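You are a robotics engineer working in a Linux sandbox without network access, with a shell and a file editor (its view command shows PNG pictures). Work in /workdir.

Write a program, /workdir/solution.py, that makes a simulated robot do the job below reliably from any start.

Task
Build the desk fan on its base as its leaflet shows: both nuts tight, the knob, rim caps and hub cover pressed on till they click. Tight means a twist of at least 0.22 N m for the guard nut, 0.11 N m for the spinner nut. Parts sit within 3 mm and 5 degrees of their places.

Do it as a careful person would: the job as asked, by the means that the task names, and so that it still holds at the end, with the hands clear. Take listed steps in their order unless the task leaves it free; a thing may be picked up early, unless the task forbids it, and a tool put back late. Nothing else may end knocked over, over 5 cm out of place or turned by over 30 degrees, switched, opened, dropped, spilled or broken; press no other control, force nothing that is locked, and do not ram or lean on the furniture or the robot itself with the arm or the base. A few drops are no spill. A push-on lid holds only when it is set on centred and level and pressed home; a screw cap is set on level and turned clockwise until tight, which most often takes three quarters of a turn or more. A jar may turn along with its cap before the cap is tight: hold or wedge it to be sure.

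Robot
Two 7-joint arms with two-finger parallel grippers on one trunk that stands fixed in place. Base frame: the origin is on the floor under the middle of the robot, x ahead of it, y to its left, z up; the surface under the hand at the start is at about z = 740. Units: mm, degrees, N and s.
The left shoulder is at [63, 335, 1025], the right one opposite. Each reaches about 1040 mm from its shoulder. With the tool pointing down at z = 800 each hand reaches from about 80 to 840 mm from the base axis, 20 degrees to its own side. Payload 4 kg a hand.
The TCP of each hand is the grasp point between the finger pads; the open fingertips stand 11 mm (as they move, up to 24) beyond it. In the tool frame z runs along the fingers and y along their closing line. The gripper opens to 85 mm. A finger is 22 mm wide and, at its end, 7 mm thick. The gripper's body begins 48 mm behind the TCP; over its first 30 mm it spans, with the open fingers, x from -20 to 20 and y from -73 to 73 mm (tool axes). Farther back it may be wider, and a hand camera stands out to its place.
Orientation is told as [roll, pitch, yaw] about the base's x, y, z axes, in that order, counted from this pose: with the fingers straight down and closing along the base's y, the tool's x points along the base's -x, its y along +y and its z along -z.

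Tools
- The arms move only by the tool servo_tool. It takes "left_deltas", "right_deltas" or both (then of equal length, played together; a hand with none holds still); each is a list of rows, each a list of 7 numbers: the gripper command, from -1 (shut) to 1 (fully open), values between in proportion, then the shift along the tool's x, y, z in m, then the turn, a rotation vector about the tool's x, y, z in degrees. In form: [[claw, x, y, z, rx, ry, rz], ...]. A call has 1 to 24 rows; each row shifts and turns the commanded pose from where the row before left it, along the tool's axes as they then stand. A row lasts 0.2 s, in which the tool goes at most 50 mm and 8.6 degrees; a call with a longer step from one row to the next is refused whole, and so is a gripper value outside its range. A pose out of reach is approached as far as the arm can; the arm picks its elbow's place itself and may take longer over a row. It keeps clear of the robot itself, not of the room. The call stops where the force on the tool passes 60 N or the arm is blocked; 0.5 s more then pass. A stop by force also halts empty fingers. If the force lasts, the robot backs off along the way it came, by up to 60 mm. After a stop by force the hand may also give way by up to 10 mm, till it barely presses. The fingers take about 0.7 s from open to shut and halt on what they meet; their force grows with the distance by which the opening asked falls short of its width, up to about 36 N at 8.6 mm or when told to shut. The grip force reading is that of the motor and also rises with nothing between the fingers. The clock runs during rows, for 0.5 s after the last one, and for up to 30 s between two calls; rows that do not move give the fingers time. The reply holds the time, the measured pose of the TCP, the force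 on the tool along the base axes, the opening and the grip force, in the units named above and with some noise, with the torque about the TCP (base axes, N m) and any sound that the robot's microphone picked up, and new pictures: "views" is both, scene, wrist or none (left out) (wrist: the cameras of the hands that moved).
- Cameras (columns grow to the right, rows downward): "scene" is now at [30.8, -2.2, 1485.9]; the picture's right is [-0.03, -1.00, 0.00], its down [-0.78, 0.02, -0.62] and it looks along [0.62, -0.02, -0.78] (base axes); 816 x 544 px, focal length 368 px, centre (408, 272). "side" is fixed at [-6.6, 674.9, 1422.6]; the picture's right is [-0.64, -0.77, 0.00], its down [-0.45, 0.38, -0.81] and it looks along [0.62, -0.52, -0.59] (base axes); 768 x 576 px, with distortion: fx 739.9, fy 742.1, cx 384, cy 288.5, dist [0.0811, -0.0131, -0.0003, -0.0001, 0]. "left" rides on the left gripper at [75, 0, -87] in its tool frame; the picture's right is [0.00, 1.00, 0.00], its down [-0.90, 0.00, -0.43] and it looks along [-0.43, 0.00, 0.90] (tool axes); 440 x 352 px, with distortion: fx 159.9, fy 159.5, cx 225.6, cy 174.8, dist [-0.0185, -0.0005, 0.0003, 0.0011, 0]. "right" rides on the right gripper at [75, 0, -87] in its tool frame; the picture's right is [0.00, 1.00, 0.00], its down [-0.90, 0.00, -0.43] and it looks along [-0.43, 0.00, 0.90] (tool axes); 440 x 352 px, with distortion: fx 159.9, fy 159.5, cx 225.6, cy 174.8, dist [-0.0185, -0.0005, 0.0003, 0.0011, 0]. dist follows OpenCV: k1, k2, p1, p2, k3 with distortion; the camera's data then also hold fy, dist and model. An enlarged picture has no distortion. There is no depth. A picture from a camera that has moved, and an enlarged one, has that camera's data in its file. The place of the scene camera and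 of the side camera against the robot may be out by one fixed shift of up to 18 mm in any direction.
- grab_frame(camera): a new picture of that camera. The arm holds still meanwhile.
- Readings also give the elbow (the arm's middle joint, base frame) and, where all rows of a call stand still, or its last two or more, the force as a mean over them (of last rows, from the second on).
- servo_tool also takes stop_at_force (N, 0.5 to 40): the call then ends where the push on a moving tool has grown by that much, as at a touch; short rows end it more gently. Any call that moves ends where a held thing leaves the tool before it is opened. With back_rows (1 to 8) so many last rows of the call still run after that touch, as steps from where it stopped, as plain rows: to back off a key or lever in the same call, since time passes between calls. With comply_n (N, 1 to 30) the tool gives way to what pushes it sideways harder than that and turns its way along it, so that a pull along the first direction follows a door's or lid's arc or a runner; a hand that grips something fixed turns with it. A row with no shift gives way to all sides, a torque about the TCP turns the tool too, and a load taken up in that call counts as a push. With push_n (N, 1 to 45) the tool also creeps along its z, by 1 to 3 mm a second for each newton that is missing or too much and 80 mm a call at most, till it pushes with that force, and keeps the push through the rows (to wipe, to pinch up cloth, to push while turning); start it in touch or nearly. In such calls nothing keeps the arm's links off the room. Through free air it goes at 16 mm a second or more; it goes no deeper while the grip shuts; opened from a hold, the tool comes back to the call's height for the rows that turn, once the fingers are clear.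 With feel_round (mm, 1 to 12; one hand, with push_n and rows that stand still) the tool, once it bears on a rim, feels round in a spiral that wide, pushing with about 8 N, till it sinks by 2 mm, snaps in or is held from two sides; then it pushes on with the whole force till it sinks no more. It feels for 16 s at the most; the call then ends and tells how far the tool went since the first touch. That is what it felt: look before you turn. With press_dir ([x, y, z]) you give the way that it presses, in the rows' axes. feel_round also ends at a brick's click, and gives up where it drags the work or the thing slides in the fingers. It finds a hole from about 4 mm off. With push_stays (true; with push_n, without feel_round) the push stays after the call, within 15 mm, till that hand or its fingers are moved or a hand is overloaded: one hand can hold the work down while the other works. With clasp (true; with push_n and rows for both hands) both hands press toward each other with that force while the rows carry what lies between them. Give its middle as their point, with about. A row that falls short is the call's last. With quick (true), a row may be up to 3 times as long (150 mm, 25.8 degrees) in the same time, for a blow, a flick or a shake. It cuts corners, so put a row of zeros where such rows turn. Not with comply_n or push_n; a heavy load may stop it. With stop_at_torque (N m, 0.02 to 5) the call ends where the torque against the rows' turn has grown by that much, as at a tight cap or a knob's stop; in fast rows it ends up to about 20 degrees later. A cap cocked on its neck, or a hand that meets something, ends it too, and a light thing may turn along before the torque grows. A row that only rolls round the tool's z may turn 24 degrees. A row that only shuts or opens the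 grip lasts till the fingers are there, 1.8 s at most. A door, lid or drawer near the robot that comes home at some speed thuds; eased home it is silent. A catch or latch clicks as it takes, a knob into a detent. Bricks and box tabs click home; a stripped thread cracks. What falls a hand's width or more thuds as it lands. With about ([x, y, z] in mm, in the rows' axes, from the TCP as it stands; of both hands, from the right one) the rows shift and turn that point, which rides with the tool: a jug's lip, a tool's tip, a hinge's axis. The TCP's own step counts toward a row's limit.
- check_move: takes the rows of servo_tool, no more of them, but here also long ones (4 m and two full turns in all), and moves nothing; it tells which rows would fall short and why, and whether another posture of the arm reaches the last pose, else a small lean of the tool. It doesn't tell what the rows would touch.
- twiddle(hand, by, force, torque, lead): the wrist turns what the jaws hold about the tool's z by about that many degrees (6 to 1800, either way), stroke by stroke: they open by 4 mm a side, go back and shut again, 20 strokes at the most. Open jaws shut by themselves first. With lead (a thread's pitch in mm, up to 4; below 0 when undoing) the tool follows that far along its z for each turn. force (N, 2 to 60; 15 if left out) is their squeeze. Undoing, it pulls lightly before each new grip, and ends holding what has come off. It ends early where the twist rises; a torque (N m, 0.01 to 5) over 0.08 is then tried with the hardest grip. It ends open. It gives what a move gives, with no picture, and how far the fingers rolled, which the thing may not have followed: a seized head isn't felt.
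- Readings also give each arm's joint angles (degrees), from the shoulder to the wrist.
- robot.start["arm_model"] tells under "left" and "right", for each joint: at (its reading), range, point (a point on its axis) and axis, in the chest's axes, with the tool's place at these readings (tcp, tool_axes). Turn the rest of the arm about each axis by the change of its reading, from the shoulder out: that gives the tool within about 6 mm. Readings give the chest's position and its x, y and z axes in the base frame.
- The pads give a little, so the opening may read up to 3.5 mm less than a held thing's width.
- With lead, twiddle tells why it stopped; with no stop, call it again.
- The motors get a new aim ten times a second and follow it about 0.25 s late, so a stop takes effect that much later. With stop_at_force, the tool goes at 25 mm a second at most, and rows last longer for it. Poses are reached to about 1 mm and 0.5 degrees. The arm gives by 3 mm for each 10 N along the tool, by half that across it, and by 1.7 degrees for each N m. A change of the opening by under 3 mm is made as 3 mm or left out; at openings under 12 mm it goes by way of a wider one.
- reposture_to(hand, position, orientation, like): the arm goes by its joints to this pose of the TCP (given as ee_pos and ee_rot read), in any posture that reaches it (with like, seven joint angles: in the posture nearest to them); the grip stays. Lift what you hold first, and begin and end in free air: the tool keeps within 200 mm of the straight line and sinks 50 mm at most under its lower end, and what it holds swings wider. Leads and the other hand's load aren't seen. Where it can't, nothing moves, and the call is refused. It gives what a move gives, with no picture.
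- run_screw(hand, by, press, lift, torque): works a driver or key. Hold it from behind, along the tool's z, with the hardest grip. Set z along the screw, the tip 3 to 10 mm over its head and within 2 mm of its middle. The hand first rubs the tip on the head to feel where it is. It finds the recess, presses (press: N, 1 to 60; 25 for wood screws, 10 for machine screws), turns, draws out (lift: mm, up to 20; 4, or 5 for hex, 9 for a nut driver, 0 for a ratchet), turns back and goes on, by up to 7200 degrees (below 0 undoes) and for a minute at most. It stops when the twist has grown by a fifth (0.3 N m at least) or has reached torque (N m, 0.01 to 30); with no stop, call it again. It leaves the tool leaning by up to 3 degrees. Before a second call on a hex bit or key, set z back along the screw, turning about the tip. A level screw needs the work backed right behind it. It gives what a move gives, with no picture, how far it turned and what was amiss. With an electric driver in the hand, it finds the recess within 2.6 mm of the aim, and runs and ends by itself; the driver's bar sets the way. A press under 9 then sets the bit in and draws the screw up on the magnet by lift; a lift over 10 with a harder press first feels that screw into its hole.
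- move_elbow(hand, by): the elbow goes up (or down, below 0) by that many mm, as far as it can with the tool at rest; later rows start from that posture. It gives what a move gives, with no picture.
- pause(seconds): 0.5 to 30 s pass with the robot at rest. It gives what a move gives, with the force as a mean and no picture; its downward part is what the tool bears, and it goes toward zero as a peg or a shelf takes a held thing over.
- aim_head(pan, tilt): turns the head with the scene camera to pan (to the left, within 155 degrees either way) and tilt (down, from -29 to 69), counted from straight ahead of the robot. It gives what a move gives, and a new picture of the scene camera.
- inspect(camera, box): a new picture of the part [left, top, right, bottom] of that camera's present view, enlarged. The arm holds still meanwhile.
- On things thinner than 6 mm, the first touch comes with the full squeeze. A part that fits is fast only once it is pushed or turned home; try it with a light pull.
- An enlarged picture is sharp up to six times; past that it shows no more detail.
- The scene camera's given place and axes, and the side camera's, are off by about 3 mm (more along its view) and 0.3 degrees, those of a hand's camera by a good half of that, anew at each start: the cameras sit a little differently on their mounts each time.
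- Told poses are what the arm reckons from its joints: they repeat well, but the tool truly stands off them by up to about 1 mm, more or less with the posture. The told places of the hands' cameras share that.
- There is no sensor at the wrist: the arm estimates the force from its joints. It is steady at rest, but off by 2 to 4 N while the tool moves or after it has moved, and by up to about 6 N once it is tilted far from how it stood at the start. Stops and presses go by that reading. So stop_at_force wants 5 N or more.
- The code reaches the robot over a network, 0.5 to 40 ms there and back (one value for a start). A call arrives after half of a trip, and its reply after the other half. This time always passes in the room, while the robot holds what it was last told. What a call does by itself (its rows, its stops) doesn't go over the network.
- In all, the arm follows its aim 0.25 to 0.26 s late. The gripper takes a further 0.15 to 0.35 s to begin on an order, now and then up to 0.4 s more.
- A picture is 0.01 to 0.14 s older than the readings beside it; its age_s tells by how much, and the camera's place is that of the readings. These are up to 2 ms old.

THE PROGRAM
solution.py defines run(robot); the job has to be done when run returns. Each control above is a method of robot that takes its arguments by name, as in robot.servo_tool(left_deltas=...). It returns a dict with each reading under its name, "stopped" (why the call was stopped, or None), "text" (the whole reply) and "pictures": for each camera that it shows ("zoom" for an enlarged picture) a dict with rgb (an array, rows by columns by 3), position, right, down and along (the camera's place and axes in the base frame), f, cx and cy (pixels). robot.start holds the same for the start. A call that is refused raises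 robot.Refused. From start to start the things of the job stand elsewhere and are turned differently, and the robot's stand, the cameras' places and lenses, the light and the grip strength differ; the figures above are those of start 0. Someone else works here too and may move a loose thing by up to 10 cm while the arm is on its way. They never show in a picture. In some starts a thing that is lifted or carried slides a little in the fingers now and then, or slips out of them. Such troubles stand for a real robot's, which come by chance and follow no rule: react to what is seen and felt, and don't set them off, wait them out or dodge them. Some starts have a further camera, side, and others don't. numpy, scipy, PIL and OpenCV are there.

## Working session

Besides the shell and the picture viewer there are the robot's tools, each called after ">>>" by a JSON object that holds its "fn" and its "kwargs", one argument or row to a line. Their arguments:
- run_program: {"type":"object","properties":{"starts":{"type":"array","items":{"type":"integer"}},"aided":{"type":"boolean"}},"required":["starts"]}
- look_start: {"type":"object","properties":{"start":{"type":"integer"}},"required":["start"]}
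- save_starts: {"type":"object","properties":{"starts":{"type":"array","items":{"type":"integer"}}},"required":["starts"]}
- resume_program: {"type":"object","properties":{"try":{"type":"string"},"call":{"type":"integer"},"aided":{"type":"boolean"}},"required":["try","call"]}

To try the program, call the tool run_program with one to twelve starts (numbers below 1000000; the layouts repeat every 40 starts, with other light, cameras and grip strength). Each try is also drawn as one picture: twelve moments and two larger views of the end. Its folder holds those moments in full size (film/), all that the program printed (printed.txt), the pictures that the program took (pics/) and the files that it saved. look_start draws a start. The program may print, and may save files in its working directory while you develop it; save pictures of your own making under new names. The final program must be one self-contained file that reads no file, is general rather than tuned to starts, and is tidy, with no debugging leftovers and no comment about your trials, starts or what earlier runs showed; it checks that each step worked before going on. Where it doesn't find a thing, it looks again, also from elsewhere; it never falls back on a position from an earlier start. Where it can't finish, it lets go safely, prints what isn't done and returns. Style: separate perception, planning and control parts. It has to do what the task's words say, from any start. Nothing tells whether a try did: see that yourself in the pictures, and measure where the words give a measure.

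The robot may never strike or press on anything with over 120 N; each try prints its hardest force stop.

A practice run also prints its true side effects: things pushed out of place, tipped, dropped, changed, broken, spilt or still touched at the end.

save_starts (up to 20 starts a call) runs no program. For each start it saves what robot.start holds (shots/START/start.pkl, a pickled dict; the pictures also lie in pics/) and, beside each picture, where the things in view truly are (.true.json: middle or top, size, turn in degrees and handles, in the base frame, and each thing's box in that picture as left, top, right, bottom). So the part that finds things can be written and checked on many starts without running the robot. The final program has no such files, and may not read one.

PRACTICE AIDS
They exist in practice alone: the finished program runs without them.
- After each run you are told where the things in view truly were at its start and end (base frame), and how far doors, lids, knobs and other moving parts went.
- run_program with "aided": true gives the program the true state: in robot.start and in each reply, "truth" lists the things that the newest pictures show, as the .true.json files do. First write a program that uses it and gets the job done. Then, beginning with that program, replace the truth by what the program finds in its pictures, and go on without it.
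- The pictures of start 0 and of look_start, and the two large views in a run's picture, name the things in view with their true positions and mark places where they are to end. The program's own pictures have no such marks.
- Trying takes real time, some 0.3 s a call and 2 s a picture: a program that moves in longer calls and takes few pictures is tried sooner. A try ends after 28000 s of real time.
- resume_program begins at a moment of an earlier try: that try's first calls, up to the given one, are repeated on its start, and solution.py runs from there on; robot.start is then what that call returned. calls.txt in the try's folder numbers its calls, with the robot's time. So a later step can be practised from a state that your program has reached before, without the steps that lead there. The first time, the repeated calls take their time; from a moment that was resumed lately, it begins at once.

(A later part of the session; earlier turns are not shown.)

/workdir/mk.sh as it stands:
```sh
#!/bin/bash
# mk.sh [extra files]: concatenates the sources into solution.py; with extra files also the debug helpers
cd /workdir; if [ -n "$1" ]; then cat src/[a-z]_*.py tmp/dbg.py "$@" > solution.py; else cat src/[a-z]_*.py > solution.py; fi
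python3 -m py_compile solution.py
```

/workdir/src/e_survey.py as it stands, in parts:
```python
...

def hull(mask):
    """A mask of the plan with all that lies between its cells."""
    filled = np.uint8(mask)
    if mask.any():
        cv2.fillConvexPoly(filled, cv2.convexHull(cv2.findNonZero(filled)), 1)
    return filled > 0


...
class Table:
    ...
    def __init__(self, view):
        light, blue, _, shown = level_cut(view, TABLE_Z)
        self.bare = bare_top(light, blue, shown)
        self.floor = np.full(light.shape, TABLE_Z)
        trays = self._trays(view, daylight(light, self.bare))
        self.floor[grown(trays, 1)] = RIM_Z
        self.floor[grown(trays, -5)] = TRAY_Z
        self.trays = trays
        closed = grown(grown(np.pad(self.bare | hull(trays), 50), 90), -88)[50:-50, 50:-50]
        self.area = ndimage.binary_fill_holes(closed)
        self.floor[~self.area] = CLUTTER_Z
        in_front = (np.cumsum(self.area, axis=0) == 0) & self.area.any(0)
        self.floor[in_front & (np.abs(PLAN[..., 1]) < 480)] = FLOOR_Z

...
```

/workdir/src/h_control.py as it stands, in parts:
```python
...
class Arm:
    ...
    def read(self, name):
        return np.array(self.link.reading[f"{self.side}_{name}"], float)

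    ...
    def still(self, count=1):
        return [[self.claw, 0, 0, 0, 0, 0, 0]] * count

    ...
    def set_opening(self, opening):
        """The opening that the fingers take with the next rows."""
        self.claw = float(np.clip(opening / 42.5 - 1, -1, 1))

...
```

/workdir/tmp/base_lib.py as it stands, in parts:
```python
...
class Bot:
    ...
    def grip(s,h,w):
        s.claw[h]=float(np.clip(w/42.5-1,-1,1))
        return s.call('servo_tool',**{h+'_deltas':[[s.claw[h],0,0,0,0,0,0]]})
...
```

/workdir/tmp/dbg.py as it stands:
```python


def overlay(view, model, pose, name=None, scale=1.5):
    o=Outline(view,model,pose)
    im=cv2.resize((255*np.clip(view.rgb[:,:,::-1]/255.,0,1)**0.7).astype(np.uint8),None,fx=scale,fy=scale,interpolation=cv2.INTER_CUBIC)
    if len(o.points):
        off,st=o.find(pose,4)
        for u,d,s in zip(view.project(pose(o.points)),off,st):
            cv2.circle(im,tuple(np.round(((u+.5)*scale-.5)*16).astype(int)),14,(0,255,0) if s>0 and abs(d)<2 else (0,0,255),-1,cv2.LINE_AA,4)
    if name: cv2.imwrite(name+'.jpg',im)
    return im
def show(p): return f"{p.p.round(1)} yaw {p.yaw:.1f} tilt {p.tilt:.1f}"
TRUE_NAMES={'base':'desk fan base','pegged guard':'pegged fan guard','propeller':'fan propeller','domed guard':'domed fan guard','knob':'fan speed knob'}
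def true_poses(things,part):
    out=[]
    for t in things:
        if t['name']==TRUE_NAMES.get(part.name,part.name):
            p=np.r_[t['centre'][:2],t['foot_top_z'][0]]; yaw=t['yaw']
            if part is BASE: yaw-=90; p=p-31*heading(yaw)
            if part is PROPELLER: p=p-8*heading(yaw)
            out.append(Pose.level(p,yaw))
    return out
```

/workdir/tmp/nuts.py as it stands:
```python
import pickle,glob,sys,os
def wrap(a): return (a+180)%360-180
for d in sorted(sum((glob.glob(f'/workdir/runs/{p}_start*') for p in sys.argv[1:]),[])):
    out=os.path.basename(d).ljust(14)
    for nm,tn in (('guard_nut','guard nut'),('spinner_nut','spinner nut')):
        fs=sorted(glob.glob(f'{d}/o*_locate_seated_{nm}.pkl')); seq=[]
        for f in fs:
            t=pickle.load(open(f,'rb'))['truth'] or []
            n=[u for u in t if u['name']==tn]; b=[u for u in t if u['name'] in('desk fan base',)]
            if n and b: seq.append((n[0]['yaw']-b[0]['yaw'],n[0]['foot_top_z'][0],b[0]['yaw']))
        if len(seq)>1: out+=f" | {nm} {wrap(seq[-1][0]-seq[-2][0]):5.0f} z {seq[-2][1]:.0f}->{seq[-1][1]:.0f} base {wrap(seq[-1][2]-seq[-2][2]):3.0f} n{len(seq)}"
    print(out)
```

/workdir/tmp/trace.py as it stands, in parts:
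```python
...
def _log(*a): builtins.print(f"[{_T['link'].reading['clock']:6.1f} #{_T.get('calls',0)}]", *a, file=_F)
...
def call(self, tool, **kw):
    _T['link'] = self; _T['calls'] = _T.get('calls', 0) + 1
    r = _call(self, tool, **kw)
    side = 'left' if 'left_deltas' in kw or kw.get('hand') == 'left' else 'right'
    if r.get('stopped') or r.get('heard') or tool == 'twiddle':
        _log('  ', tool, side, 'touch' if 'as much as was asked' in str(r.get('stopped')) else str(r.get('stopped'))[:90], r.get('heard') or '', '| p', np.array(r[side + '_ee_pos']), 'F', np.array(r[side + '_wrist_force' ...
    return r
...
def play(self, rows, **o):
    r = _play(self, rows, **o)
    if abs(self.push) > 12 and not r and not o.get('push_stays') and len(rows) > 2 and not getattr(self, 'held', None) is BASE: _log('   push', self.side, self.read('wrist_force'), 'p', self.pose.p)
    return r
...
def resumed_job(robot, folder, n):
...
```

View /workdir/tmp/v78.png

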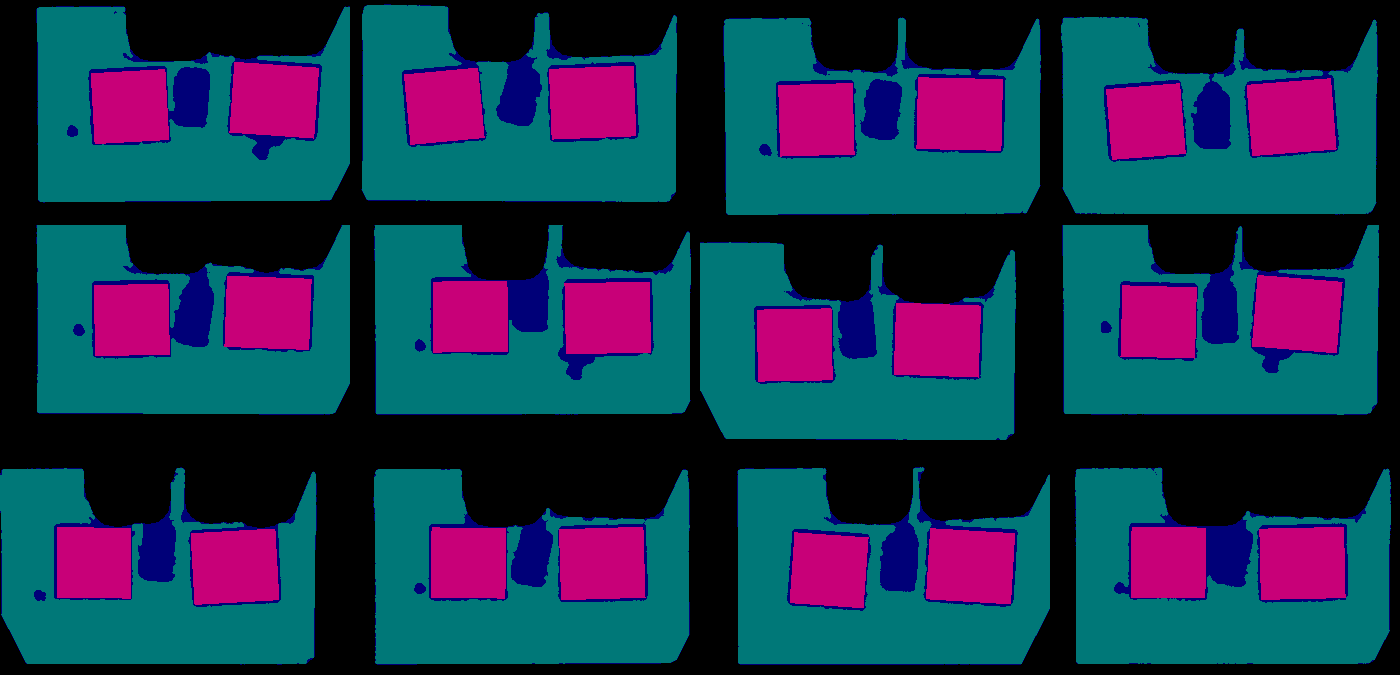

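```bash
cd /workdir; sed -i 's/^def hull(mask)/def spanned(mask)/; s/self.bare | hull(trays), 50)/self.bare | spanned(trays), 50)/' src/e_survey.py; grep -n "spanned" src/*.py; ls runs/040_start71/state*; cat > tmp/e42.py <<'E'

def run(robot):
    import glob
    n = max(k for k in (int(f.split('_')[-1].split('.')[0]) for f in glob.glob('/workdir/runs/040_start71/state_*')) if k < 227)
    job = resumed_job(robot, '040_start71', n); link = job.link; arm = job.arms[0]
    arm.aim = arm.pose; arm.set_opening(arm.opening)
    def tq(k=6):
        v = []
        for _ in range(k): link.call('pause', seconds=0.5); v.append(arm.read('wrist_torque')[2])
        return np.mean(v), np.std(v)
    def nut():
        link.call('grab_frame', camera='left')
        return [(t['name'][:8], t['yaw']) for t in link.reading.get('truth') or [] if t['name'] in ('spinner nut', 'desk fan base')]
    b, s = tq(10); _log(f'bias {b:.3f} {s:.3f}', nut(), arm.read('ee_rot'))
    arm.grip(0); _log('gripped', tq(), nut(), arm.read('ee_rot'), arm.opening)
    total = 0
    for step in [-1] * 3 + [3] * 3 + [10] * 2 + [-10] + [-3] * 9:
        arm.play([[arm.claw, 0, 0, 0, 0, 0, -step]] + arm.still()); total += step
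        m, s = tq(); _log(f'cmd {total} torque {m - b:.2f} sd {s:.2f}', arm.read('ee_rot')[2], nut())
E
./mk.sh tmp/trace.py tmp/e42.py
```

```text
src/e_survey.py:30:def spanned(mask):
src/e_survey.py:117:        closed = grown(grown(np.pad(self.bare | spanned(trays), 50), 90), -88)[50:-50, 50:-50]
runs/040_start71/state_106.pkl.gz
runs/040_start71/state_159.pkl.gz
runs/040_start71/state_180.pkl.gz
runs/040_start71/state_236.pkl.gz
runs/040_start71/state_257.pkl.gz
runs/040_start71/state_286.pkl.gz
runs/040_start71/state_314.pkl.gz
runs/040_start71/state_339.pkl.gz
runs/040_start71/state_366.pkl.gz
runs/040_start71/state_395.pkl.gz
runs/040_start71/state_57.pkl.gz
runs/040_start71/state_84.pkl.gz
```

>>> {"fn": "resume_program", "kwargs": {
  "try": "040_start71",
  "call": 227,
  "aided": true
}}

```text
start 71: the program ran to its end; ended at 693 s after 163 calls; force stops 0; side effects: dfan spinner is still touched; dfan base is still touched; picture: runs/042_start71/film.png
truly, at the start (base frame, mm): desk fan base middle [672.0, -42.0, 818.0], turned -86.0 degrees; pegged fan guard middle [666.0, 175.0, 770.0], turned -95.0 degrees; fan propeller middle [613.0, -226.0, 757.0], turned -90.0 degrees; domed fan guard middle [711.0, -375.0, 767.0], turned -90.0 degrees; guard nut middle [732.0, 310.0, 750.0], turned -95.0 degrees; spinner nut middle [663.0, 315.0, 751.0], turned -95.0 degrees; rim cap middle [541.0, 270.0, 751.0], turned -95.0 degrees; rim cap middle [537.0, 220.0, 751.0], turned -95.0 degrees; rim cap middle [533.0, 170.0, 751.0], turned -95.0 degrees; rim cap middle [529.0, 121.0, 751.0], turned -95.0 degrees; hub cover middle [780.0, -254.0, 752.0], turned -74.0 degrees; fan speed knob middle [607.0, 449.0, 748.0], turned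 52.0 degrees; fan blade tray middle [668.0, -303.0, 745.0], turned -90.0 degrees; fan nuts tray middle [639.0, 217.0, 745.0], turned -95.0 degrees
truly, at the end (base frame, mm): desk fan base middle [440.0, -72.0, 818.0], turned -86.0 degrees; pegged fan guard middle [471.0, -70.0, 866.0], turned -86.0 degrees; fan propeller middle [473.0, -77.0, 874.0], turned -72.0 degrees; domed fan guard middle [711.0, -375.0, 767.0], turned -90.0 degrees; guard nut middle [471.0, -70.0, 851.0], turned -145.0 degrees; spinner nut middle [471.0, -70.0, 895.0], turned -136.0 degrees; rim cap middle [541.0, 270.0, 751.0], turned -95.0 degrees; rim cap middle [537.0, 220.0, 751.0], turned -95.0 degrees; rim cap middle [533.0, 170.0, 751.0], turned -95.0 degrees; rim cap middle [529.0, 121.0, 751.0], turned -95.0 degrees; hub cover middle [780.0, -254.0, 752.0], turned -74.0 degrees; fan speed knob middle [366.0, -77.0, 776.0], turned 0.0 degrees; fan blade tray middle [668.0, -303.0, 745.0], turned -90.0 degrees; fan nuts tray middle [639.0, 217.0, 745.0], turned -95.0 degrees
```

```bash
cd /workdir; d=$(ls -dt runs/* | head -1); echo $d; cut -c1-200 $d/trace.txt
```

```text
runs/042_start71
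[ 558.3 #191] bias 0.035 0.005 [('desk fan', -86.0), ('spinner ', -134.0)] [-0.2 -0.3 79.2]
[ 565.8 #199] gripped (np.float64(0.043333333333333335), np.float64(0.004714045207910318)) [('desk fan', -86.0), ('spinner ', -134.0)] [-0.3 -0.3 79.2] 25.9
[ 572.8 #207] cmd -1 torque 0.19 sd 0.02 78.8 [('desk fan', -86.0), ('spinner ', -134.0)]
[ 579.9 #215] cmd -2 torque 0.19 sd 0.01 77.5 [('desk fan', -86.0), ('spinner ', -135.0)]
[ 586.9 #223] cmd -3 torque 0.28 sd 0.04 76.9 [('desk fan', -86.0), ('spinner ', -136.0)]
[ 593.9 #231] cmd 0 torque -0.20 sd 0.01 79.0 [('desk fan', -86.0), ('spinner ', -134.0)]
[ 600.9 #239] cmd 3 torque -0.21 sd 0.02 82.1 [('desk fan', -86.0), ('spinner ', -130.0)]
[ 608.0 #247] cmd 6 torque -0.15 sd 0.01 85.3 [('desk fan', -86.0), ('spinner ', -127.0)]
[ 615.0 #255] cmd 16 torque -0.10 sd 0.01 95.3 [('desk fan', -86.0), ('spinner ', -117.0)]
[ 622.0 #263] cmd 26 torque -0.03 sd 0.00 105.4 [('desk fan', -86.0), ('spinner ', -107.0)]
[ 629.1 #271] cmd 16 torque -0.01 sd 0.00 95.4 [('desk fan', -86.0), ('spinner ', -117.0)]
[ 636.1 #279] cmd 13 torque 0.04 sd 0.01 92.6 [('desk fan', -86.0), ('spinner ', -120.0)]
[ 643.2 #287] cmd 10 torque 0.09 sd 0.01 89.4 [('desk fan', -86.0), ('spinner ', -123.0)]
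[ 650.2 #295] cmd 7 torque 0.09 sd 0.01 86.5 [('desk fan', -86.0), ('spinner ', -126.0)]
[ 657.2 #303] cmd 4 torque 0.05 sd 0.01 83.8 [('desk fan', -86.0), ('spinner ', -129.0)]
[ 664.2 #311] cmd 1 torque 0.03 sd 0.01 80.6 [('desk fan', -86.0), ('spinner ', -132.0)]
[ 671.3 #319] cmd -2 torque 0.03 sd 0.01 77.6 [('desk fan', -86.0), ('spinner ', -135.0)]
[ 678.5 #327] cmd -5 torque -0.08 sd 0.10 74.2 [('desk fan', -86.0), ('spinner ', -136.0)]
[ 685.5 #335] cmd -8 torque 0.07 sd 0.04 71.5 [('desk fan', -86.0), ('spinner ', -136.0)]
[ 692.5 #343] cmd -11 torque 0.05 sd 0.08 68.6 [('desk fan', -86.0), ('spinner ', -136.0)]
```

```bash
cd /workdir; for s in 54 66 74; do echo == $s; grep -v "stroke\|touch" runs/040_start$s/trace.txt | grep -B3 -A9 "Trouble" | grep "Trouble\|loose_\|true \|gripped" | sed 's/ cpu .*//; s/  */ /g; s/_locate//' | cut -c1-190; done; echo; sed -n '/Fitted the rim cap/,$p' runs/040_start54/trace.txt | tail -42 | grep -v "stroke\|  free" | sed 's/ cpu .*//; s/  */ /g; s/_locate//' | cut -c1-150
```

```text
== 54
[ 378.8 #180] o038_loose_spinner_nut [625.5 374.4 744. ] yaw -0.2 tilt 0.0 s 0.86 moved [ 3.5 -1.6 -0. ] err [-0.5 -0.6 -0. ]
[ 382.3 #182] o039_loose_spinner_nut [626.5 374.8 744. ] yaw -0.3 tilt 0.0 s 0.87 moved [ 1. 0.4 -0. ] err [ 0.5 -0.2 -0. ]
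[ 388.9 #185] >>> Trouble: the fingers did not get the spinner nut.
[ 398.7 #192] true [('spinner n', [597.0, 330.0, 751.0], 0)]
== 66
[ 602.8 #260] o054_loose_rim_cap [550.8 155.8 744. ] yaw -0.1 tilt 0.0 s 0.96 moved [ 2.8 -0.2 -0. ] err [-1.2 -0.2 -0. ]
[ 606.3 #262] o055_loose_rim_cap [551. 155.8 744. ] yaw -0.9 tilt 0.0 s 0.98 moved [0.2 0. 0. ] err [-1. -0.2 0. ]
[ 612.9 #265] >>> Trouble: the fingers did not get the rim cap.
[ 622.4 #272] true [('rim cap', [549.0, 306.0, 751.0], 0), ('rim cap', [550.0, 256.0, 751.0], 0), ('rim cap', [551.0, 206.0, 751.0], 0), ('rim cap', [640.0, 137.0, 751.0], 0)]
== 74
[ 142.9 #88] o016_loose_pegged_guard [691.1 233.2 744. ] yaw -0.1 tilt 0.0 s 0.98 moved [-0.9 -2.8 0. ] err [ 0.1 -1.8 0. ] yaw -0.1
[ 146.8 #90] o017_loose_pegged_guard [703.3 242.8 744. ] yaw -11.7 tilt 0.0 s 0.27 moved [12.1 9.6 0. ] err [ -4.7 -18.2 0. ] yaw -11.7
[ 146.8 #90] >>> Trouble: the pegged guard is not where it was.
[ 155.3 #97] true [('pegged fa', [708.0, 261.0, 770.0], 0)]

[ 795.5 #384] o081_loose_hub_cover [ 463.5 -314. 744. ] yaw -1.2 tilt 0.0 s 0.90 moved [ 3.5 -0. -0. ] err [-0.5 -0. -1. ]
[ 799.0 #386] o082_loose_hub_cover [ 463.6 -314.4 744. ] yaw 0.4 tilt 0.0 s 0.97 moved [ 0.1 -0.3 0. ] err [-0.4 -0.4 -1. ]
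[ 804.2 #388] lowered right touch False at [-0.2 -0.2 0.1] F [0.5 0.4 1.1] foot 
[ 806.0 #389] gripped [ 464.6 -314.1 770.2] [ -0.3 0. 128.9] w 42.0 wrist -49 grasp [-0.4 0. 26.2]
[ 810.7 #390] push right [ 8.3 -0.5 -21.8] p [ 465.1 -315.9 770.8]
[ 814.5 #391] push right [ 8.8 -0.2 -23.8] p [ 465.1 -315.9 771.1]
[ 818.1 #392] push right [ 8.5 -0.2 -23.1] p [ 465.1 -315.9 771.4]
[ 821.9 #393] push right [ 8.1 -0.2 -21.7] p [ 465. -315.9 771.9]
[ 825.6 #394] push right [ 8.2 -0.4 -21.9] p [ 464.9 -316. 772.2]
[ 829.3 #395] push right [ 8. -0.4 -21.9] p [ 464.9 -316. 772.6]
[ 833.0 #396] push right [ 8.2 -0.3 -22.6] p [ 465.1 -315.8 773.1]
[ 836.7 #397] push right [ 8.6 -0.3 -24.1] p [ 465.1 -315.8 773.5]
[ 840.4 #398] push right [ 8.4 -0.3 -23.6] p [ 465.2 -315.6 773.7]
[ 844.1 #399] push right [ 8.1 -0.3 -22.9] p [ 465.1 -315.6 774. ]
[ 847.8 #400] push right [ 7.9 -0.3 -22.1] p [ 465. -315.6 774.4]
[ 851.5 #401] push right [ 8.5 -0.3 -24.4] p [ 465. -315.6 774.8]
[ 855.2 #402] push right [ 8.2 -0.3 -23.6] p [ 465. -315.6 775. ]
[ 868.4 #408] (move repeated) left [ 503.4 -238.9 985. ] [ 0.4 0.4 -0.2] [ 22. 66. -54. 37. 7. 76. 164.]
[ 876.6 #410] set_down right
[ 889.1 #414] servo_tool right touch | p [ 521.5 -320.1 778.1] F [ 1.6 -0.3 -0.3] w 42.0
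[ 889.1 #414] lowered right touch True at [ 1.1 -0.1 13.9] F [ 1.6 -0.3 -0.3] foot [ 521.2 -320.1 11.9]
[ 891.7 #416] set down as hub cover [ 520. -320. 744.] [ 0. -0.1 -179.8] [ -1. 36. -3. 101. 3. 43. -4.]
[ 891.7 #416] take right hub cover 
[ 893.3 #418] o083_loose_hub_cover [ 520.1 -319.8 744. ] yaw -177.8 tilt 0.0 s 0.97 moved [ 0.1 0.2 -0. ] err [ 0.1 -0.8 -0. ]
[ 896.9 #420] o084_loose_hub_cover [ 520.1 -320.1 744. ] yaw -180.0 tilt 0.0 s 1.00 moved [ 0. -0.3 -0. ] err [ 0.1 -1.1 -0. ]
[ 902.1 #422] lowered right touch False at [-0.5 -0.1 -0.1] F [ 0.9 -0.6 0.8] foot 
[ 903.9 #423] gripped [ 519.4 -320.2 769. ] [ 0.1 -0.2 -177.8] w 41.6 wrist -2 grasp [ 0.8 -0. 25. ]
[ 905.8 #424] put_on right hub cover
[ 909.7 #427] o085_base [447.3 -13.2 739.8] yaw -166.8 tilt 0.0 s 0.76 moved [-0.6 0.1 0. ] err [-0.9 -0.2 -0.2] yaw 0.2
[ 911.3 #429] o086_held_hub_cover [448.3 -14.7 944.2] yaw -136.9 tilt 0.1 s 0.94 moved [-0.7 -0.8 0. ] err [-0.7 -0.7 0.2]
[ 911.3 #430] o087_base [447.2 -13. 739.8] yaw -166.8 tilt 0.0 s 0.76 moved [-0.1 0.2 0. ] err [-1. 0. -0.2] yaw 0.2
[ 915.2 #432] lowered right touch False at [0.4 0.6 2.8] F [ 0. -0.6 5.1] foot [447.9 -13.1 171.1]
[ 918.5 #434] press right hub cover
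[ 922.5 #436] servo_tool right touch | p [447.9 -13.3 952.1] F [-0.3 -0.3 0.7] w 0.0
[ 922.5 #436] lowered right touch True at [0.1 0.3 5.2] F [-0.3 -0.3 0.7] foot 
[ 924.2 #437] push right [-1.6 -2.9 13.4] p [447.6 -13.2 951.7]
[ 925.5 #438] servo_tool right None snap | p [447.5 -13.6 950.9] F [-3.7 -3.6 16.9] w 0.0
[ 925.5 #438] push right [-3.7 -3.6 16.9] p [447.5 -13.6 950.9]
[ 928.1 #440] >>> Fitted the hub cover.
[ 928.1 #440] STATE 440
[ 928.1 #440] free_hands
```

```bash
cd /workdir; cat tmp/inject.py tmp/salt.py; echo "SALT = 7" > tmp/salt.py; ./mk.sh tmp/trace.py tmp/inject.py tmp/salt.py; cp -r src bak/src_043
```

```text
# ---- emulated slips (development only)
_I = dict(rows=None, done=set(), rng=None, chance=0.3)
_take0 = Job.take
def _take(self, arm, thing, *a):
    _take0(self, arm, thing, *a)
    if _I['rng'] is None: _I['rng'] = np.random.default_rng(int(abs(self.link.robot.start['left_ee_pos'][0]) * 10) + SALT)
    key = (len(self.steps), thing.part is BASE); _I['rows'] = None
    if key not in _I['done'] and thing.part is not BASE:
        _I['done'].add(key); u, n = _I['rng'].random(), int(_I['rng'].integers(4, 34))
        if u < _I['chance']: _I['rows'] = n
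Job.take = _take
_play1 = Arm.play
def _play2(self, rows, **o):
    if not self.held or _I['rows'] is None or o: return _play1(self, rows, **o)
    if len(rows) <= _I['rows']:
        _I['rows'] -= len(rows); return _play1(self, rows, **o)
    n, _I['rows'] = _I['rows'], None
    rows = [list(r) for r in rows[:n + 3]]
    for r in rows[n:]: r[0] = min(1.0, (self.held.width + 25) / 42.5 - 1)
    _play1(self, rows + [[rows[-1][0], 0, 0, 0, 0, 0, 0]] * 2 + self.still(2))
    print(f'DROPPED {self.held.name} at {self.pose.p.round()}')
    return 'the held thing left the tool (emulated)'
Arm.play = _play2
SALT = 0
```

>>> {"fn": "run_program", "kwargs": {
  "starts": [121,123,125,127,130,139,140,143,148,155],
  "aided": true
}}

```text
start 121: the program ran to its end; ended at 873 s after 439 calls; force stops 0; side effects: none; picture: runs/043_start121/film.png
truly, at the start (base frame, mm): desk fan base middle [611.0, 68.0, 818.0], turned -83.0 degrees; pegged fan guard middle [619.0, 277.0, 770.0], turned -87.0 degrees; fan propeller middle [561.0, -136.0, 757.0], turned -89.0 degrees; domed fan guard middle [662.0, -283.0, 767.0], turned -89.0 degrees; guard nut middle [665.0, 420.0, 750.0], turned -87.0 degrees; spinner nut middle [596.0, 416.0, 751.0], turned -87.0 degrees; rim cap middle [482.0, 354.0, 751.0], turned -87.0 degrees; rim cap middle [485.0, 304.0, 751.0], turned -87.0 degrees; rim cap middle [488.0, 254.0, 751.0], turned -87.0 degrees; rim cap middle [490.0, 204.0, 751.0], turned -87.0 degrees; hub cover middle [533.0, -302.0, 752.0], turned 40.0 degrees; fan speed knob middle [492.0, 528.0, 748.0], turned -92.0 degrees; fan nuts tray middle [586.0, 315.0, 745.0], turned -87.0 degrees; fan blade tray middle [617.0, -212.0, 745.0], turned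 -89.0 degrees
truly, at the end (base frame, mm): desk fan base middle [401.0, 22.0, 818.0], turned -83.0 degrees; pegged fan guard middle [432.0, 26.0, 866.0], turned -83.0 degrees; fan propeller middle [434.0, 18.0, 874.0], turned -72.0 degrees; domed fan guard middle [432.0, 26.0, 899.0], turned -83.0 degrees; guard nut middle [432.0, 26.0, 851.0], turned -122.0 degrees; spinner nut middle [432.0, 26.0, 895.0], turned -131.0 degrees; rim cap middle [361.0, 81.0, 890.0], turned -128.0 degrees; rim cap middle [487.0, 97.0, 890.0], turned -29.0 degrees; rim cap middle [503.0, -29.0, 890.0], turned -113.0 degrees; rim cap middle [377.0, -45.0, 890.0], turned 165.0 degrees; hub cover middle [432.0, 26.0, 919.0], turned 75.0 degrees; fan speed knob middle [328.0, 12.0, 776.0], turned -152.0 degrees; stock card middle [90.0, -567.0, 851.0], turned -176.0 degrees; fan nuts tray middle [586.0, 315.0, 745.0], turned -87.0 degrees
DROPPED knob at [491. 528. 840.]
Trouble: the left arm was stopped: the held thing left the tool (emulated).
DROPPED hub cover at [ 534. -304.  948.]
Trouble: the right arm was stopped: the held thing left the tool (emulated).

start 123: the program ran to its end; ended at 766 s after 456 calls; force stops 0; side effects: none; picture: runs/043_start123/film.png
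truly, at the start (base frame, mm): desk fan base middle [720.0, -22.0, 818.0], turned 101.0 degrees; pegged fan guard middle [741.0, 185.0, 770.0], turned -90.0 degrees; fan propeller middle [640.0, -247.0, 757.0], turned -89.0 degrees; domed fan guard middle [739.0, -395.0, 767.0], turned -89.0 degrees; guard nut middle [796.0, 325.0, 750.0], turned -90.0 degrees; spinner nut middle [726.0, 325.0, 751.0], turned -90.0 degrees; rim cap middle [609.0, 270.0, 751.0], turned -90.0 degrees; rim cap middle [609.0, 220.0, 751.0], turned -90.0 degrees; rim cap middle [609.0, 170.0, 751.0], turned -90.0 degrees; rim cap middle [609.0, 120.0, 751.0], turned -90.0 degrees; hub cover middle [583.0, -416.0, 752.0], turned 76.0 degrees; fan speed knob middle [637.0, 416.0, 748.0], turned -131.0 degrees; fan blade tray middle [695.0, -324.0, 745.0], turned -89.0 degrees
truly, at the end (base frame, mm): desk fan base middle [528.0, -32.0, 818.0], turned 105.0 degrees; pegged fan guard middle [497.0, -40.0, 866.0], turned -75.0 degrees; fan propeller middle [510.0, -94.0, 883.0], turned -79.0 degrees; domed fan guard middle [739.0, -395.0, 767.0], turned -89.0 degrees; guard nut middle [498.0, -40.0, 851.0], turned -140.0 degrees; spinner nut middle [726.0, 325.0, 751.0], turned -90.0 degrees; rim cap middle [609.0, 270.0, 751.0], turned -90.0 degrees; rim cap middle [609.0, 220.0, 751.0], turned -90.0 degrees; rim cap middle [609.0, 170.0, 751.0], turned -90.0 degrees; rim cap middle [609.0, 120.0, 751.0], turned -90.0 degrees; hub cover middle [583.0, -416.0, 752.0], turned 76.0 degrees; fan speed knob middle [599.0, -13.0, 776.0], turned 46.0 degrees; stock card middle [190.0, -667.0, 851.0], turned -176.0 degrees
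Trouble: the right arm was stopped: stopped in row 7 (right hand): the held thing left the tool; the commanded
DROPPED knob at [615. 159. 985.]
Trouble: the left arm was stopped: the held thing left the tool (emulated).
DROPPED propeller at [500. -39. 985.]
Trouble: the right arm was stopped: the held thing left the tool (emulated).
Trouble: the propeller is not where it was.
Trouble: the propeller is not where it was.
Trouble: the propeller is not where it was.
Trouble: the propeller is not where it was.
Trouble: the propeller is not where it was.
Trouble: the propeller is not where it was.
Trouble: the propeller is not where it was.
Not done: propeller, spinner nut, domed guard, rim cap, rim cap, rim cap, rim cap, hub cover.

start 125: the program ran to its end; ended at 728 s after 337 calls; force stops 0; side effects: none; picture: runs/043_start125/film.png
truly, at the start (base frame, mm): desk fan base middle [679.0, 15.0, 818.0], turned 103.0 degrees; pegged fan guard middle [709.0, 267.0, 770.0], turned -87.0 degrees; fan propeller middle [654.0, -214.0, 757.0], turned -97.0 degrees; domed fan guard middle [734.0, -374.0, 767.0], turned -97.0 degrees; guard nut middle [757.0, 409.0, 750.0], turned -87.0 degrees; spinner nut middle [687.0, 406.0, 751.0], turned -87.0 degrees; rim cap middle [573.0, 345.0, 751.0], turned -87.0 degrees; rim cap middle [576.0, 295.0, 751.0], turned -87.0 degrees; rim cap middle [578.0, 245.0, 751.0], turned -87.0 degrees; rim cap middle [581.0, 195.0, 751.0], turned -87.0 degrees; hub cover middle [621.0, -348.0, 752.0], turned 175.0 degrees; fan speed knob middle [581.0, 431.0, 752.0], turned 43.0 degrees; fan nuts tray middle [677.0, 305.0, 745.0], turned -87.0 degrees; fan blade tray middle [700.0, -298.0, 745.0], turned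 -97.0 degrees
truly, at the end (base frame, mm): desk fan base middle [560.0, 5.0, 818.0], turned 103.0 degrees; pegged fan guard middle [530.0, -2.0, 866.0], turned -77.0 degrees; fan propeller middle [532.0, -9.0, 874.0], turned -64.0 degrees; domed fan guard middle [332.0, -69.0, 763.0], turned -45.0 degrees; guard nut middle [529.0, -2.0, 851.0], turned -137.0 degrees; spinner nut middle [529.0, -2.0, 895.0], turned -131.0 degrees; rim cap middle [573.0, 345.0, 751.0], turned -87.0 degrees; rim cap middle [576.0, 295.0, 751.0], turned -87.0 degrees; rim cap middle [578.0, 245.0, 751.0], turned -87.0 degrees; rim cap middle [581.0, 195.0, 751.0], turned -87.0 degrees; hub cover middle [621.0, -348.0, 752.0], turned 175.0 degrees; fan speed knob middle [632.0, 22.0, 776.0], turned -78.0 degrees; stock card middle [190.0, -617.0, 851.0], turned -176.0 degrees
DROPPED domed guard at [ 530. -136.  984.]
Trouble: the right arm was stopped: the held thing left the tool (emulated).
Trouble: the domed guard is not where it was.
Trouble: the domed guard is not where it was.
Trouble: the domed guard is not where it was.
Trouble: the domed guard is not where it was.
Trouble: the domed guard is not where it was.
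Trouble: the domed guard is not where it was.
Trouble: the domed guard is not where it was.
Not done: domed guard, rim cap, rim cap, rim cap, rim cap, hub cover.

start 127: the program ran to its end; ended at 883 s after 430 calls; force stops 0; side effects: none; picture: runs/043_start127/film.png
truly, at the start (base frame, mm): desk fan base middle [592.0, 62.0, 818.0], turned -89.0 degrees; pegged fan guard middle [641.0, 285.0, 770.0], turned -90.0 degrees; fan propeller middle [542.0, -139.0, 757.0], turned -86.0 degrees; domed fan guard middle [651.0, -281.0, 767.0], turned -86.0 degrees; guard nut middle [696.0, 425.0, 750.0], turned -90.0 degrees; spinner nut middle [626.0, 425.0, 751.0], turned -90.0 degrees; rim cap middle [509.0, 370.0, 751.0], turned -90.0 degrees; rim cap middle [509.0, 320.0, 751.0], turned -90.0 degrees; rim cap middle [509.0, 270.0, 751.0], turned -90.0 degrees; rim cap middle [509.0, 220.0, 751.0], turned -90.0 degrees; hub cover middle [505.0, -264.0, 752.0], turned 127.0 degrees; fan speed knob middle [552.0, 515.0, 748.0], turned 99.0 degrees; fan blade tray middle [603.0, -212.0, 745.0], turned -86.0 degrees; fan nuts tray middle [611.0, 325.0, 745.0], turned -90.0 degrees
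truly, at the end (base frame, mm): desk fan base middle [424.0, 35.0, 818.0], turned -89.0 degrees; pegged fan guard middle [455.0, 35.0, 866.0], turned -89.0 degrees; fan propeller middle [458.0, 28.0, 874.0], turned -61.0 degrees; domed fan guard middle [455.0, 35.0, 899.0], turned -89.0 degrees; guard nut middle [455.0, 35.0, 851.0], turned -141.0 degrees; spinner nut middle [455.0, 35.0, 895.0], turned 147.0 degrees; rim cap middle [390.0, 97.0, 890.0], turned -125.0 degrees; rim cap middle [517.0, 99.0, 890.0], turned -39.0 degrees; rim cap middle [519.0, -28.0, 890.0], turned -119.0 degrees; rim cap middle [392.0, -30.0, 890.0], turned 148.0 degrees; hub cover middle [455.0, 35.0, 919.0], turned 152.0 degrees; fan speed knob middle [350.0, 33.0, 776.0], turned 34.0 degrees; stock card middle [90.0, -567.0, 851.0], turned -176.0 degrees; fan nuts tray middle [611.0, 325.0, 745.0], turned -90.0 degrees
Trouble: the fingers did not get the spinner nut.
DROPPED hub cover at [ 506. -264.  985.]
Trouble: the right arm was stopped: the held thing left the tool (emulated).

start 130: the program ran to its end; ended at 472 s after 289 calls; force stops 0; side effects: dfan knob on the floor; picture: runs/043_start130/film.png
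truly, at the start (base frame, mm): desk fan base middle [602.0, 39.0, 818.0], turned -90.0 degrees; pegged fan guard middle [621.0, 230.0, 770.0], turned -91.0 degrees; fan propeller middle [553.0, -158.0, 757.0], turned -94.0 degrees; domed fan guard middle [639.0, -314.0, 767.0], turned -94.0 degrees; guard nut middle [678.0, 369.0, 750.0], turned -91.0 degrees; spinner nut middle [608.0, 370.0, 751.0], turned -91.0 degrees; rim cap middle [490.0, 317.0, 751.0], turned -91.0 degrees; rim cap middle [489.0, 267.0, 751.0], turned -91.0 degrees; rim cap middle [489.0, 217.0, 751.0], turned -91.0 degrees; rim cap middle [488.0, 167.0, 751.0], turned -91.0 degrees; hub cover middle [501.0, -353.0, 752.0], turned -35.0 degrees; fan speed knob middle [535.0, 484.0, 748.0], turned 25.0 degrees; fan nuts tray middle [591.0, 270.0, 745.0], turned -91.0 degrees; fan blade tray middle [602.0, -239.0, 745.0], turned -94.0 degrees
truly, at the end (base frame, mm): desk fan base middle [362.0, 1.0, 818.0], turned -89.0 degrees; pegged fan guard middle [621.0, 230.0, 770.0], turned -91.0 degrees; fan propeller middle [553.0, -158.0, 757.0], turned -94.0 degrees; domed fan guard middle [639.0, -314.0, 767.0], turned -94.0 degrees; guard nut middle [678.0, 369.0, 750.0], turned -91.0 degrees; spinner nut middle [608.0, 370.0, 751.0], turned -91.0 degrees; rim cap middle [490.0, 317.0, 751.0], turned -91.0 degrees; rim cap middle [489.0, 267.0, 751.0], turned -91.0 degrees; rim cap middle [489.0, 217.0, 751.0], turned -91.0 degrees; rim cap middle [488.0, 167.0, 751.0], turned -91.0 degrees; hub cover middle [501.0, -353.0, 752.0], turned -35.0 degrees; fan speed knob middle [908.0, 730.0, 14.0], turned -26.0 degrees; stock card middle [90.0, -617.0, 851.0], turned -176.0 degrees; fan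 nuts tray middle [591.0, 270.0, 745.0], turned -91.0 degrees
DROPPED knob at [403. 223. 985.]
Trouble: the left arm was stopped: the held thing left the tool (emulated).
Trouble: the knob is not where it was.
Trouble: the knob is not where it was.
Trouble: the knob is not where it was.
Trouble: the fingers did not get the knob.
Trouble: it is not clear how the knob lies.
Trouble: the fingers did not get the knob.
Trouble: the fingers did not get the knob.
Not done: knob, pegged guard, guard nut, propeller, spinner nut, domed guard, rim cap, rim cap, rim cap, rim c

start 139: the program ran to its end; ended at 1003 s after 474 calls; force stops 0; side effects: none; picture: runs/043_start139/film.png
truly, at the start (base frame, mm): desk fan base middle [554.0, 15.0, 818.0], turned 91.0 degrees; pegged fan guard middle [607.0, 217.0, 770.0], turned -88.0 degrees; fan propeller middle [536.0, -207.0, 757.0], turned -85.0 degrees; domed fan guard middle [646.0, -347.0, 767.0], turned -85.0 degrees; guard nut middle [657.0, 359.0, 750.0], turned -88.0 degrees; spinner nut middle [587.0, 357.0, 751.0], turned -88.0 degrees; rim cap middle [472.0, 297.0, 751.0], turned -88.0 degrees; rim cap middle [473.0, 247.0, 751.0], turned -88.0 degrees; rim cap middle [475.0, 197.0, 751.0], turned -88.0 degrees; rim cap middle [477.0, 147.0, 751.0], turned -88.0 degrees; hub cover middle [495.0, -328.0, 752.0], turned 59.0 degrees; fan speed knob middle [507.0, 461.0, 748.0], turned 118.0 degrees; fan nuts tray middle [575.0, 256.0, 745.0], turned -88.0 degrees; fan blade tray middle [597.0, -279.0, 745.0], turned -85.0 degrees
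truly, at the end (base frame, mm): desk fan base middle [454.0, -46.0, 818.0], turned 92.0 degrees; pegged fan guard middle [423.0, -47.0, 866.0], turned -88.0 degrees; fan propeller middle [426.0, -54.0, 874.0], turned -65.0 degrees; domed fan guard middle [423.0, -47.0, 899.0], turned 2.0 degrees; guard nut middle [423.0, -47.0, 851.0], turned -129.0 degrees; spinner nut middle [423.0, -47.0, 895.0], turned -132.0 degrees; rim cap middle [488.0, -109.0, 890.0], turned -117.0 degrees; rim cap middle [361.0, -113.0, 890.0], turned 145.0 degrees; rim cap middle [357.0, 14.0, 890.0], turned -103.0 degrees; rim cap middle [484.0, 19.0, 890.0], turned -11.0 degrees; hub cover middle [423.0, -47.0, 919.0], turned 93.0 degrees; fan speed knob middle [528.0, -44.0, 776.0], turned 59.0 degrees; stock card middle [90.0, -617.0, 851.0], turned -176.0 degrees; fan blade tray middle [597.0, -279.0, 745.0], turned -85.0 degrees; fan nuts tray middle [575.0, 256.0, 745.0], turned -88.0 degrees
DROPPED rim cap at [479. 247. 840.]
Trouble: the left arm was stopped: the held thing left the tool (emulated).
DROPPED rim cap at [491. -30. 984.]
Trouble: the left arm was stopped: the held thing left the tool (emulated).
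DROPPED hub cover at [ 496. -328.  985.]
Trouble: the right arm was stopped: the held thing left the tool (emulated).

start 140: the program ran to its end; ended at 531 s after 354 calls; force stops 0; side effects: none; picture: runs/043_start140/film.png
truly, at the start (base frame, mm): desk fan base middle [660.0, -67.0, 818.0], turned 86.0 degrees; pegged fan guard middle [668.0, 140.0, 770.0], turned -87.0 degrees; fan propeller middle [489.0, -353.0, 755.0], turned 158.0 degrees; domed fan guard middle [674.0, -453.0, 767.0], turned -168.0 degrees; guard nut middle [715.0, 283.0, 750.0], turned -87.0 degrees; spinner nut middle [645.0, 279.0, 751.0], turned -87.0 degrees; rim cap middle [531.0, 218.0, 751.0], turned -87.0 degrees; rim cap middle [534.0, 168.0, 751.0], turned -87.0 degrees; rim cap middle [537.0, 118.0, 751.0], turned -87.0 degrees; rim cap middle [539.0, 68.0, 751.0], turned -87.0 degrees; hub cover middle [677.0, -306.0, 752.0], turned -171.0 degrees; fan speed knob middle [533.0, 403.0, 748.0], turned -164.0 degrees; fan nuts tray middle [636.0, 178.0, 745.0], turned -87.0 degrees
truly, at the end (base frame, mm): desk fan base middle [471.0, -96.0, 818.0], turned 86.0 degrees; pegged fan guard middle [419.0, -202.0, 801.0], turned -95.0 degrees; fan propeller middle [489.0, -353.0, 755.0], turned 158.0 degrees; domed fan guard middle [674.0, -453.0, 767.0], turned -168.0 degrees; guard nut middle [715.0, 283.0, 750.0], turned -87.0 degrees; spinner nut middle [645.0, 279.0, 751.0], turned -87.0 degrees; rim cap middle [531.0, 218.0, 751.0], turned -87.0 degrees; rim cap middle [534.0, 168.0, 751.0], turned -87.0 degrees; rim cap middle [537.0, 118.0, 751.0], turned -87.0 degrees; rim cap middle [539.0, 68.0, 751.0], turned -87.0 degrees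; hub cover middle [677.0, -306.0, 752.0], turned -171.0 degrees; fan speed knob middle [545.0, -102.0, 776.0], turned 137.0 degrees; stock card middle [140.0, -717.0, 851.0], turned -176.0 degrees; fan blade tray middle [658.0, -397.0, 745.0], turned -94.0 degrees
DROPPED pegged guard at [ 406. -139.  985.]
Trouble: the left arm was stopped: the held thing left the tool (emulated).
Trouble: no pegged guard is in sight.
Trouble: no pegged guard is in sight.
Trouble: no pegged guard is in sight.
Trouble: no pegged guard is in sight.
Trouble: no pegged guard is in sight.
Trouble: no pegged guard is in sight.
Trouble: no pegged guard is in sight.
Not done: pegged guard, guard nut, propeller, spinner nut, domed guard, rim cap, rim cap, rim cap, rim cap, hu

start 143: the program ran to its end; ended at 934 s after 445 calls; force stops 0; side effects: none; picture: runs/043_start143/film.png
truly, at the start (base frame, mm): desk fan base middle [611.0, -31.0, 818.0], turned 81.0 degrees; pegged fan guard middle [614.0, 193.0, 770.0], turned -89.0 degrees; fan propeller middle [570.0, -234.0, 757.0], turned 75.0 degrees; domed fan guard middle [644.0, -411.0, 767.0], turned -91.0 degrees; guard nut middle [666.0, 335.0, 750.0], turned -89.0 degrees; spinner nut middle [596.0, 333.0, 751.0], turned -89.0 degrees; rim cap middle [480.0, 276.0, 751.0], turned -89.0 degrees; rim cap middle [482.0, 226.0, 751.0], turned -89.0 degrees; rim cap middle [483.0, 176.0, 751.0], turned -89.0 degrees; rim cap middle [484.0, 126.0, 751.0], turned -89.0 degrees; hub cover middle [518.0, -404.0, 752.0], turned 102.0 degrees; fan speed knob middle [463.0, 434.0, 748.0], turned -61.0 degrees; fan nuts tray middle [583.0, 233.0, 745.0], turned -89.0 degrees; fan blade tray middle [603.0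, -338.0, 745.0], turned -91.0 degrees; desk fan leaflet middle [874.0, -334.0, 873.0], turned -91.0 degrees; teal t-shirt middle [864.0, 93.0, 788.0], its own corners (two of the hem, then the upper outer ends) [[770.0, 84.0, 749.0], [874.0, 112.0, 746.0], [783.0, -36.0, 756.0], [795.0, 152.0, 745.0]], the middle of its top edge [974.0, 60.0, 749.0], 12% lying open
truly, at the end (base frame, mm): desk fan base middle [505.0, -73.0, 818.0], turned 83.0 degrees; pegged fan guard middle [474.0, -69.0, 866.0], turned -97.0 degrees; fan propeller middle [472.0, -61.0, 874.0], turned 106.0 degrees; domed fan guard middle [475.0, -69.0, 899.0], turned -7.0 degrees; guard nut middle [474.0, -69.0, 851.0], turned -130.0 degrees; spinner nut middle [474.0, -69.0, 895.0], turned -122.0 degrees; rim cap middle [529.0, -139.0, 890.0], turned -129.0 degrees; rim cap middle [403.0, -124.0, 890.0], turned 125.0 degrees; rim cap middle [418.0, 2.0, 890.0], turned -117.0 degrees; rim cap middle [545.0, -13.0, 890.0], turned -20.0 degrees; hub cover middle [475.0, -69.0, 919.0], turned 146.0 degrees; fan speed knob middle [578.0, -82.0, 776.0], turned -106.0 degrees; fan blade tray middle [603.0, -338.0, 745.0], turned -91.0 degrees; stock card middle [90.0, -667.0, 851.0], turned -176.0 degrees
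DROPPED rim cap at [405. -82. 984.]
Trouble: the left arm was stopped: the held thing left the tool (emulated).
DROPPED rim cap at [ 533. -143.  925.]
Trouble: the left arm was stopped: the held thing left the tool (emulated).

start 148: the program ran to its end; ended at 953 s after 473 calls; force stops 0; side effects: none; picture: runs/043_start148/film.png
truly, at the start (base frame, mm): desk fan base middle [575.0, 78.0, 818.0], turned -99.0 degrees; pegged fan guard middle [641.0, 285.0, 770.0], turned -90.0 degrees; fan propeller middle [555.0, -125.0, 757.0], turned -93.0 degrees; domed fan guard middle [646.0, -278.0, 767.0], turned -93.0 degrees; guard nut middle [696.0, 425.0, 750.0], turned -90.0 degrees; spinner nut middle [626.0, 425.0, 751.0], turned -90.0 degrees; rim cap middle [509.0, 370.0, 751.0], turned -90.0 degrees; rim cap middle [509.0, 320.0, 751.0], turned -90.0 degrees; rim cap middle [509.0, 270.0, 751.0], turned -90.0 degrees; rim cap middle [509.0, 220.0, 751.0], turned -90.0 degrees; hub cover middle [497.0, -344.0, 752.0], turned 30.0 degrees; fan speed knob middle [501.0, 532.0, 748.0], turned 94.0 degrees; fan nuts tray middle [611.0, 325.0, 745.0], turned -90.0 degrees; fan blade tray middle [607.0, -204.0, 745.0], turned -93.0 degrees
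truly, at the end (base frame, mm): desk fan base middle [407.0, 50.0, 818.0], turned -99.0 degrees; pegged fan guard middle [438.0, 45.0, 866.0], turned -99.0 degrees; fan propeller middle [442.0, 38.0, 874.0], turned -63.0 degrees; domed fan guard middle [438.0, 45.0, 899.0], turned -99.0 degrees; guard nut middle [438.0, 45.0, 851.0], turned -130.0 degrees; spinner nut middle [438.0, 45.0, 895.0], turned -140.0 degrees; rim cap middle [385.0, 118.0, 890.0], turned -142.0 degrees; rim cap middle [511.0, 98.0, 890.0], turned -54.0 degrees; rim cap middle [492.0, -28.0, 890.0], turned -134.0 degrees; rim cap middle [366.0, -8.0, 890.0], turned -39.0 degrees; hub cover middle [438.0, 45.0, 919.0], turned 87.0 degrees; fan speed knob middle [334.0, 61.0, 776.0], turned 124.0 degrees; stock card middle [90.0, -567.0, 851.0], turned -176.0 degrees; fan nuts tray middle [611.0, 325.0, 745.0], turned -90.0 degrees
DROPPED knob at [502. 534. 840.]
Trouble: the left arm was stopped: the held thing left the tool (emulated).
DROPPED rim cap at [506. 222. 984.]
Trouble: the left arm was stopped: the held thing left the tool (emulated).
DROPPED rim cap at [383. 121. 924.]
Trouble: the left arm was stopped: the held thing left the tool (emulated).

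start 155: the program ran to its end; ended at 1057 s after 501 calls; force stops 1, the hardest at 60 N; side effects: none; picture: runs/043_start155/film.png
truly, at the start (base frame, mm): desk fan base middle [695.0, 17.0, 818.0], turned -88.0 degrees; pegged fan guard middle [703.0, 224.0, 770.0], turned -92.0 degrees; fan propeller middle [552.0, -184.0, 757.0], turned 48.0 degrees; domed fan guard middle [741.0, -362.0, 767.0], turned -94.0 degrees; guard nut middle [762.0, 362.0, 750.0], turned -92.0 degrees; spinner nut middle [692.0, 364.0, 751.0], turned -92.0 degrees; rim cap middle [574.0, 312.0, 751.0], turned -92.0 degrees; rim cap middle [572.0, 262.0, 751.0], turned -92.0 degrees; rim cap middle [571.0, 212.0, 751.0], turned -92.0 degrees; rim cap middle [569.0, 162.0, 751.0], turned -92.0 degrees; hub cover middle [811.0, -192.0, 752.0], turned -102.0 degrees; fan speed knob middle [647.0, 471.0, 748.0], turned -129.0 degrees; fan nuts tray middle [674.0, 264.0, 745.0], turned -92.0 degrees; fan blade tray middle [704.0, -287.0, 745.0], turned -94.0 degrees
truly, at the end (base frame, mm): desk fan base middle [466.0, -20.0, 818.0], turned -89.0 degrees; pegged fan guard middle [497.0, -20.0, 866.0], turned -90.0 degrees; fan propeller middle [501.0, -13.0, 874.0], turned 64.0 degrees; domed fan guard middle [497.0, -20.0, 899.0], turned -90.0 degrees; guard nut middle [497.0, -20.0, 851.0], turned -128.0 degrees; spinner nut middle [497.0, -20.0, 895.0], turned -133.0 degrees; rim cap middle [434.0, 44.0, 890.0], turned -121.0 degrees; rim cap middle [561.0, 43.0, 890.0], turned -35.0 degrees; rim cap middle [561.0, -84.0, 890.0], turned -124.0 degrees; rim cap middle [433.0, -83.0, 890.0], turned 154.0 degrees; hub cover middle [850.0, -134.0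, 756.0], turned -48.0 degrees; fan speed knob middle [392.0, -21.0, 776.0], turned 174.0 degrees; stock card middle [190.0, -617.0, 851.0], turned -176.0 degrees
Trouble: the fingers did not get the hub cover.
Trouble: the right arm was stopped: stopped in row 3 (right hand): the held thing left the tool; the commanded
Trouble: the fingers did not get the hub cover.
Trouble: the fingers did not get the hub cover.
Trouble: the fingers did not get the hub cover.
Trouble: the fingers did not get the hub cover.
Trouble: the fingers did not get the hub cover.
Trouble: the right arm was stopped: stopped in row 3 (right hand): the held thing left the tool; the commanded
Not done: hub cover.
```

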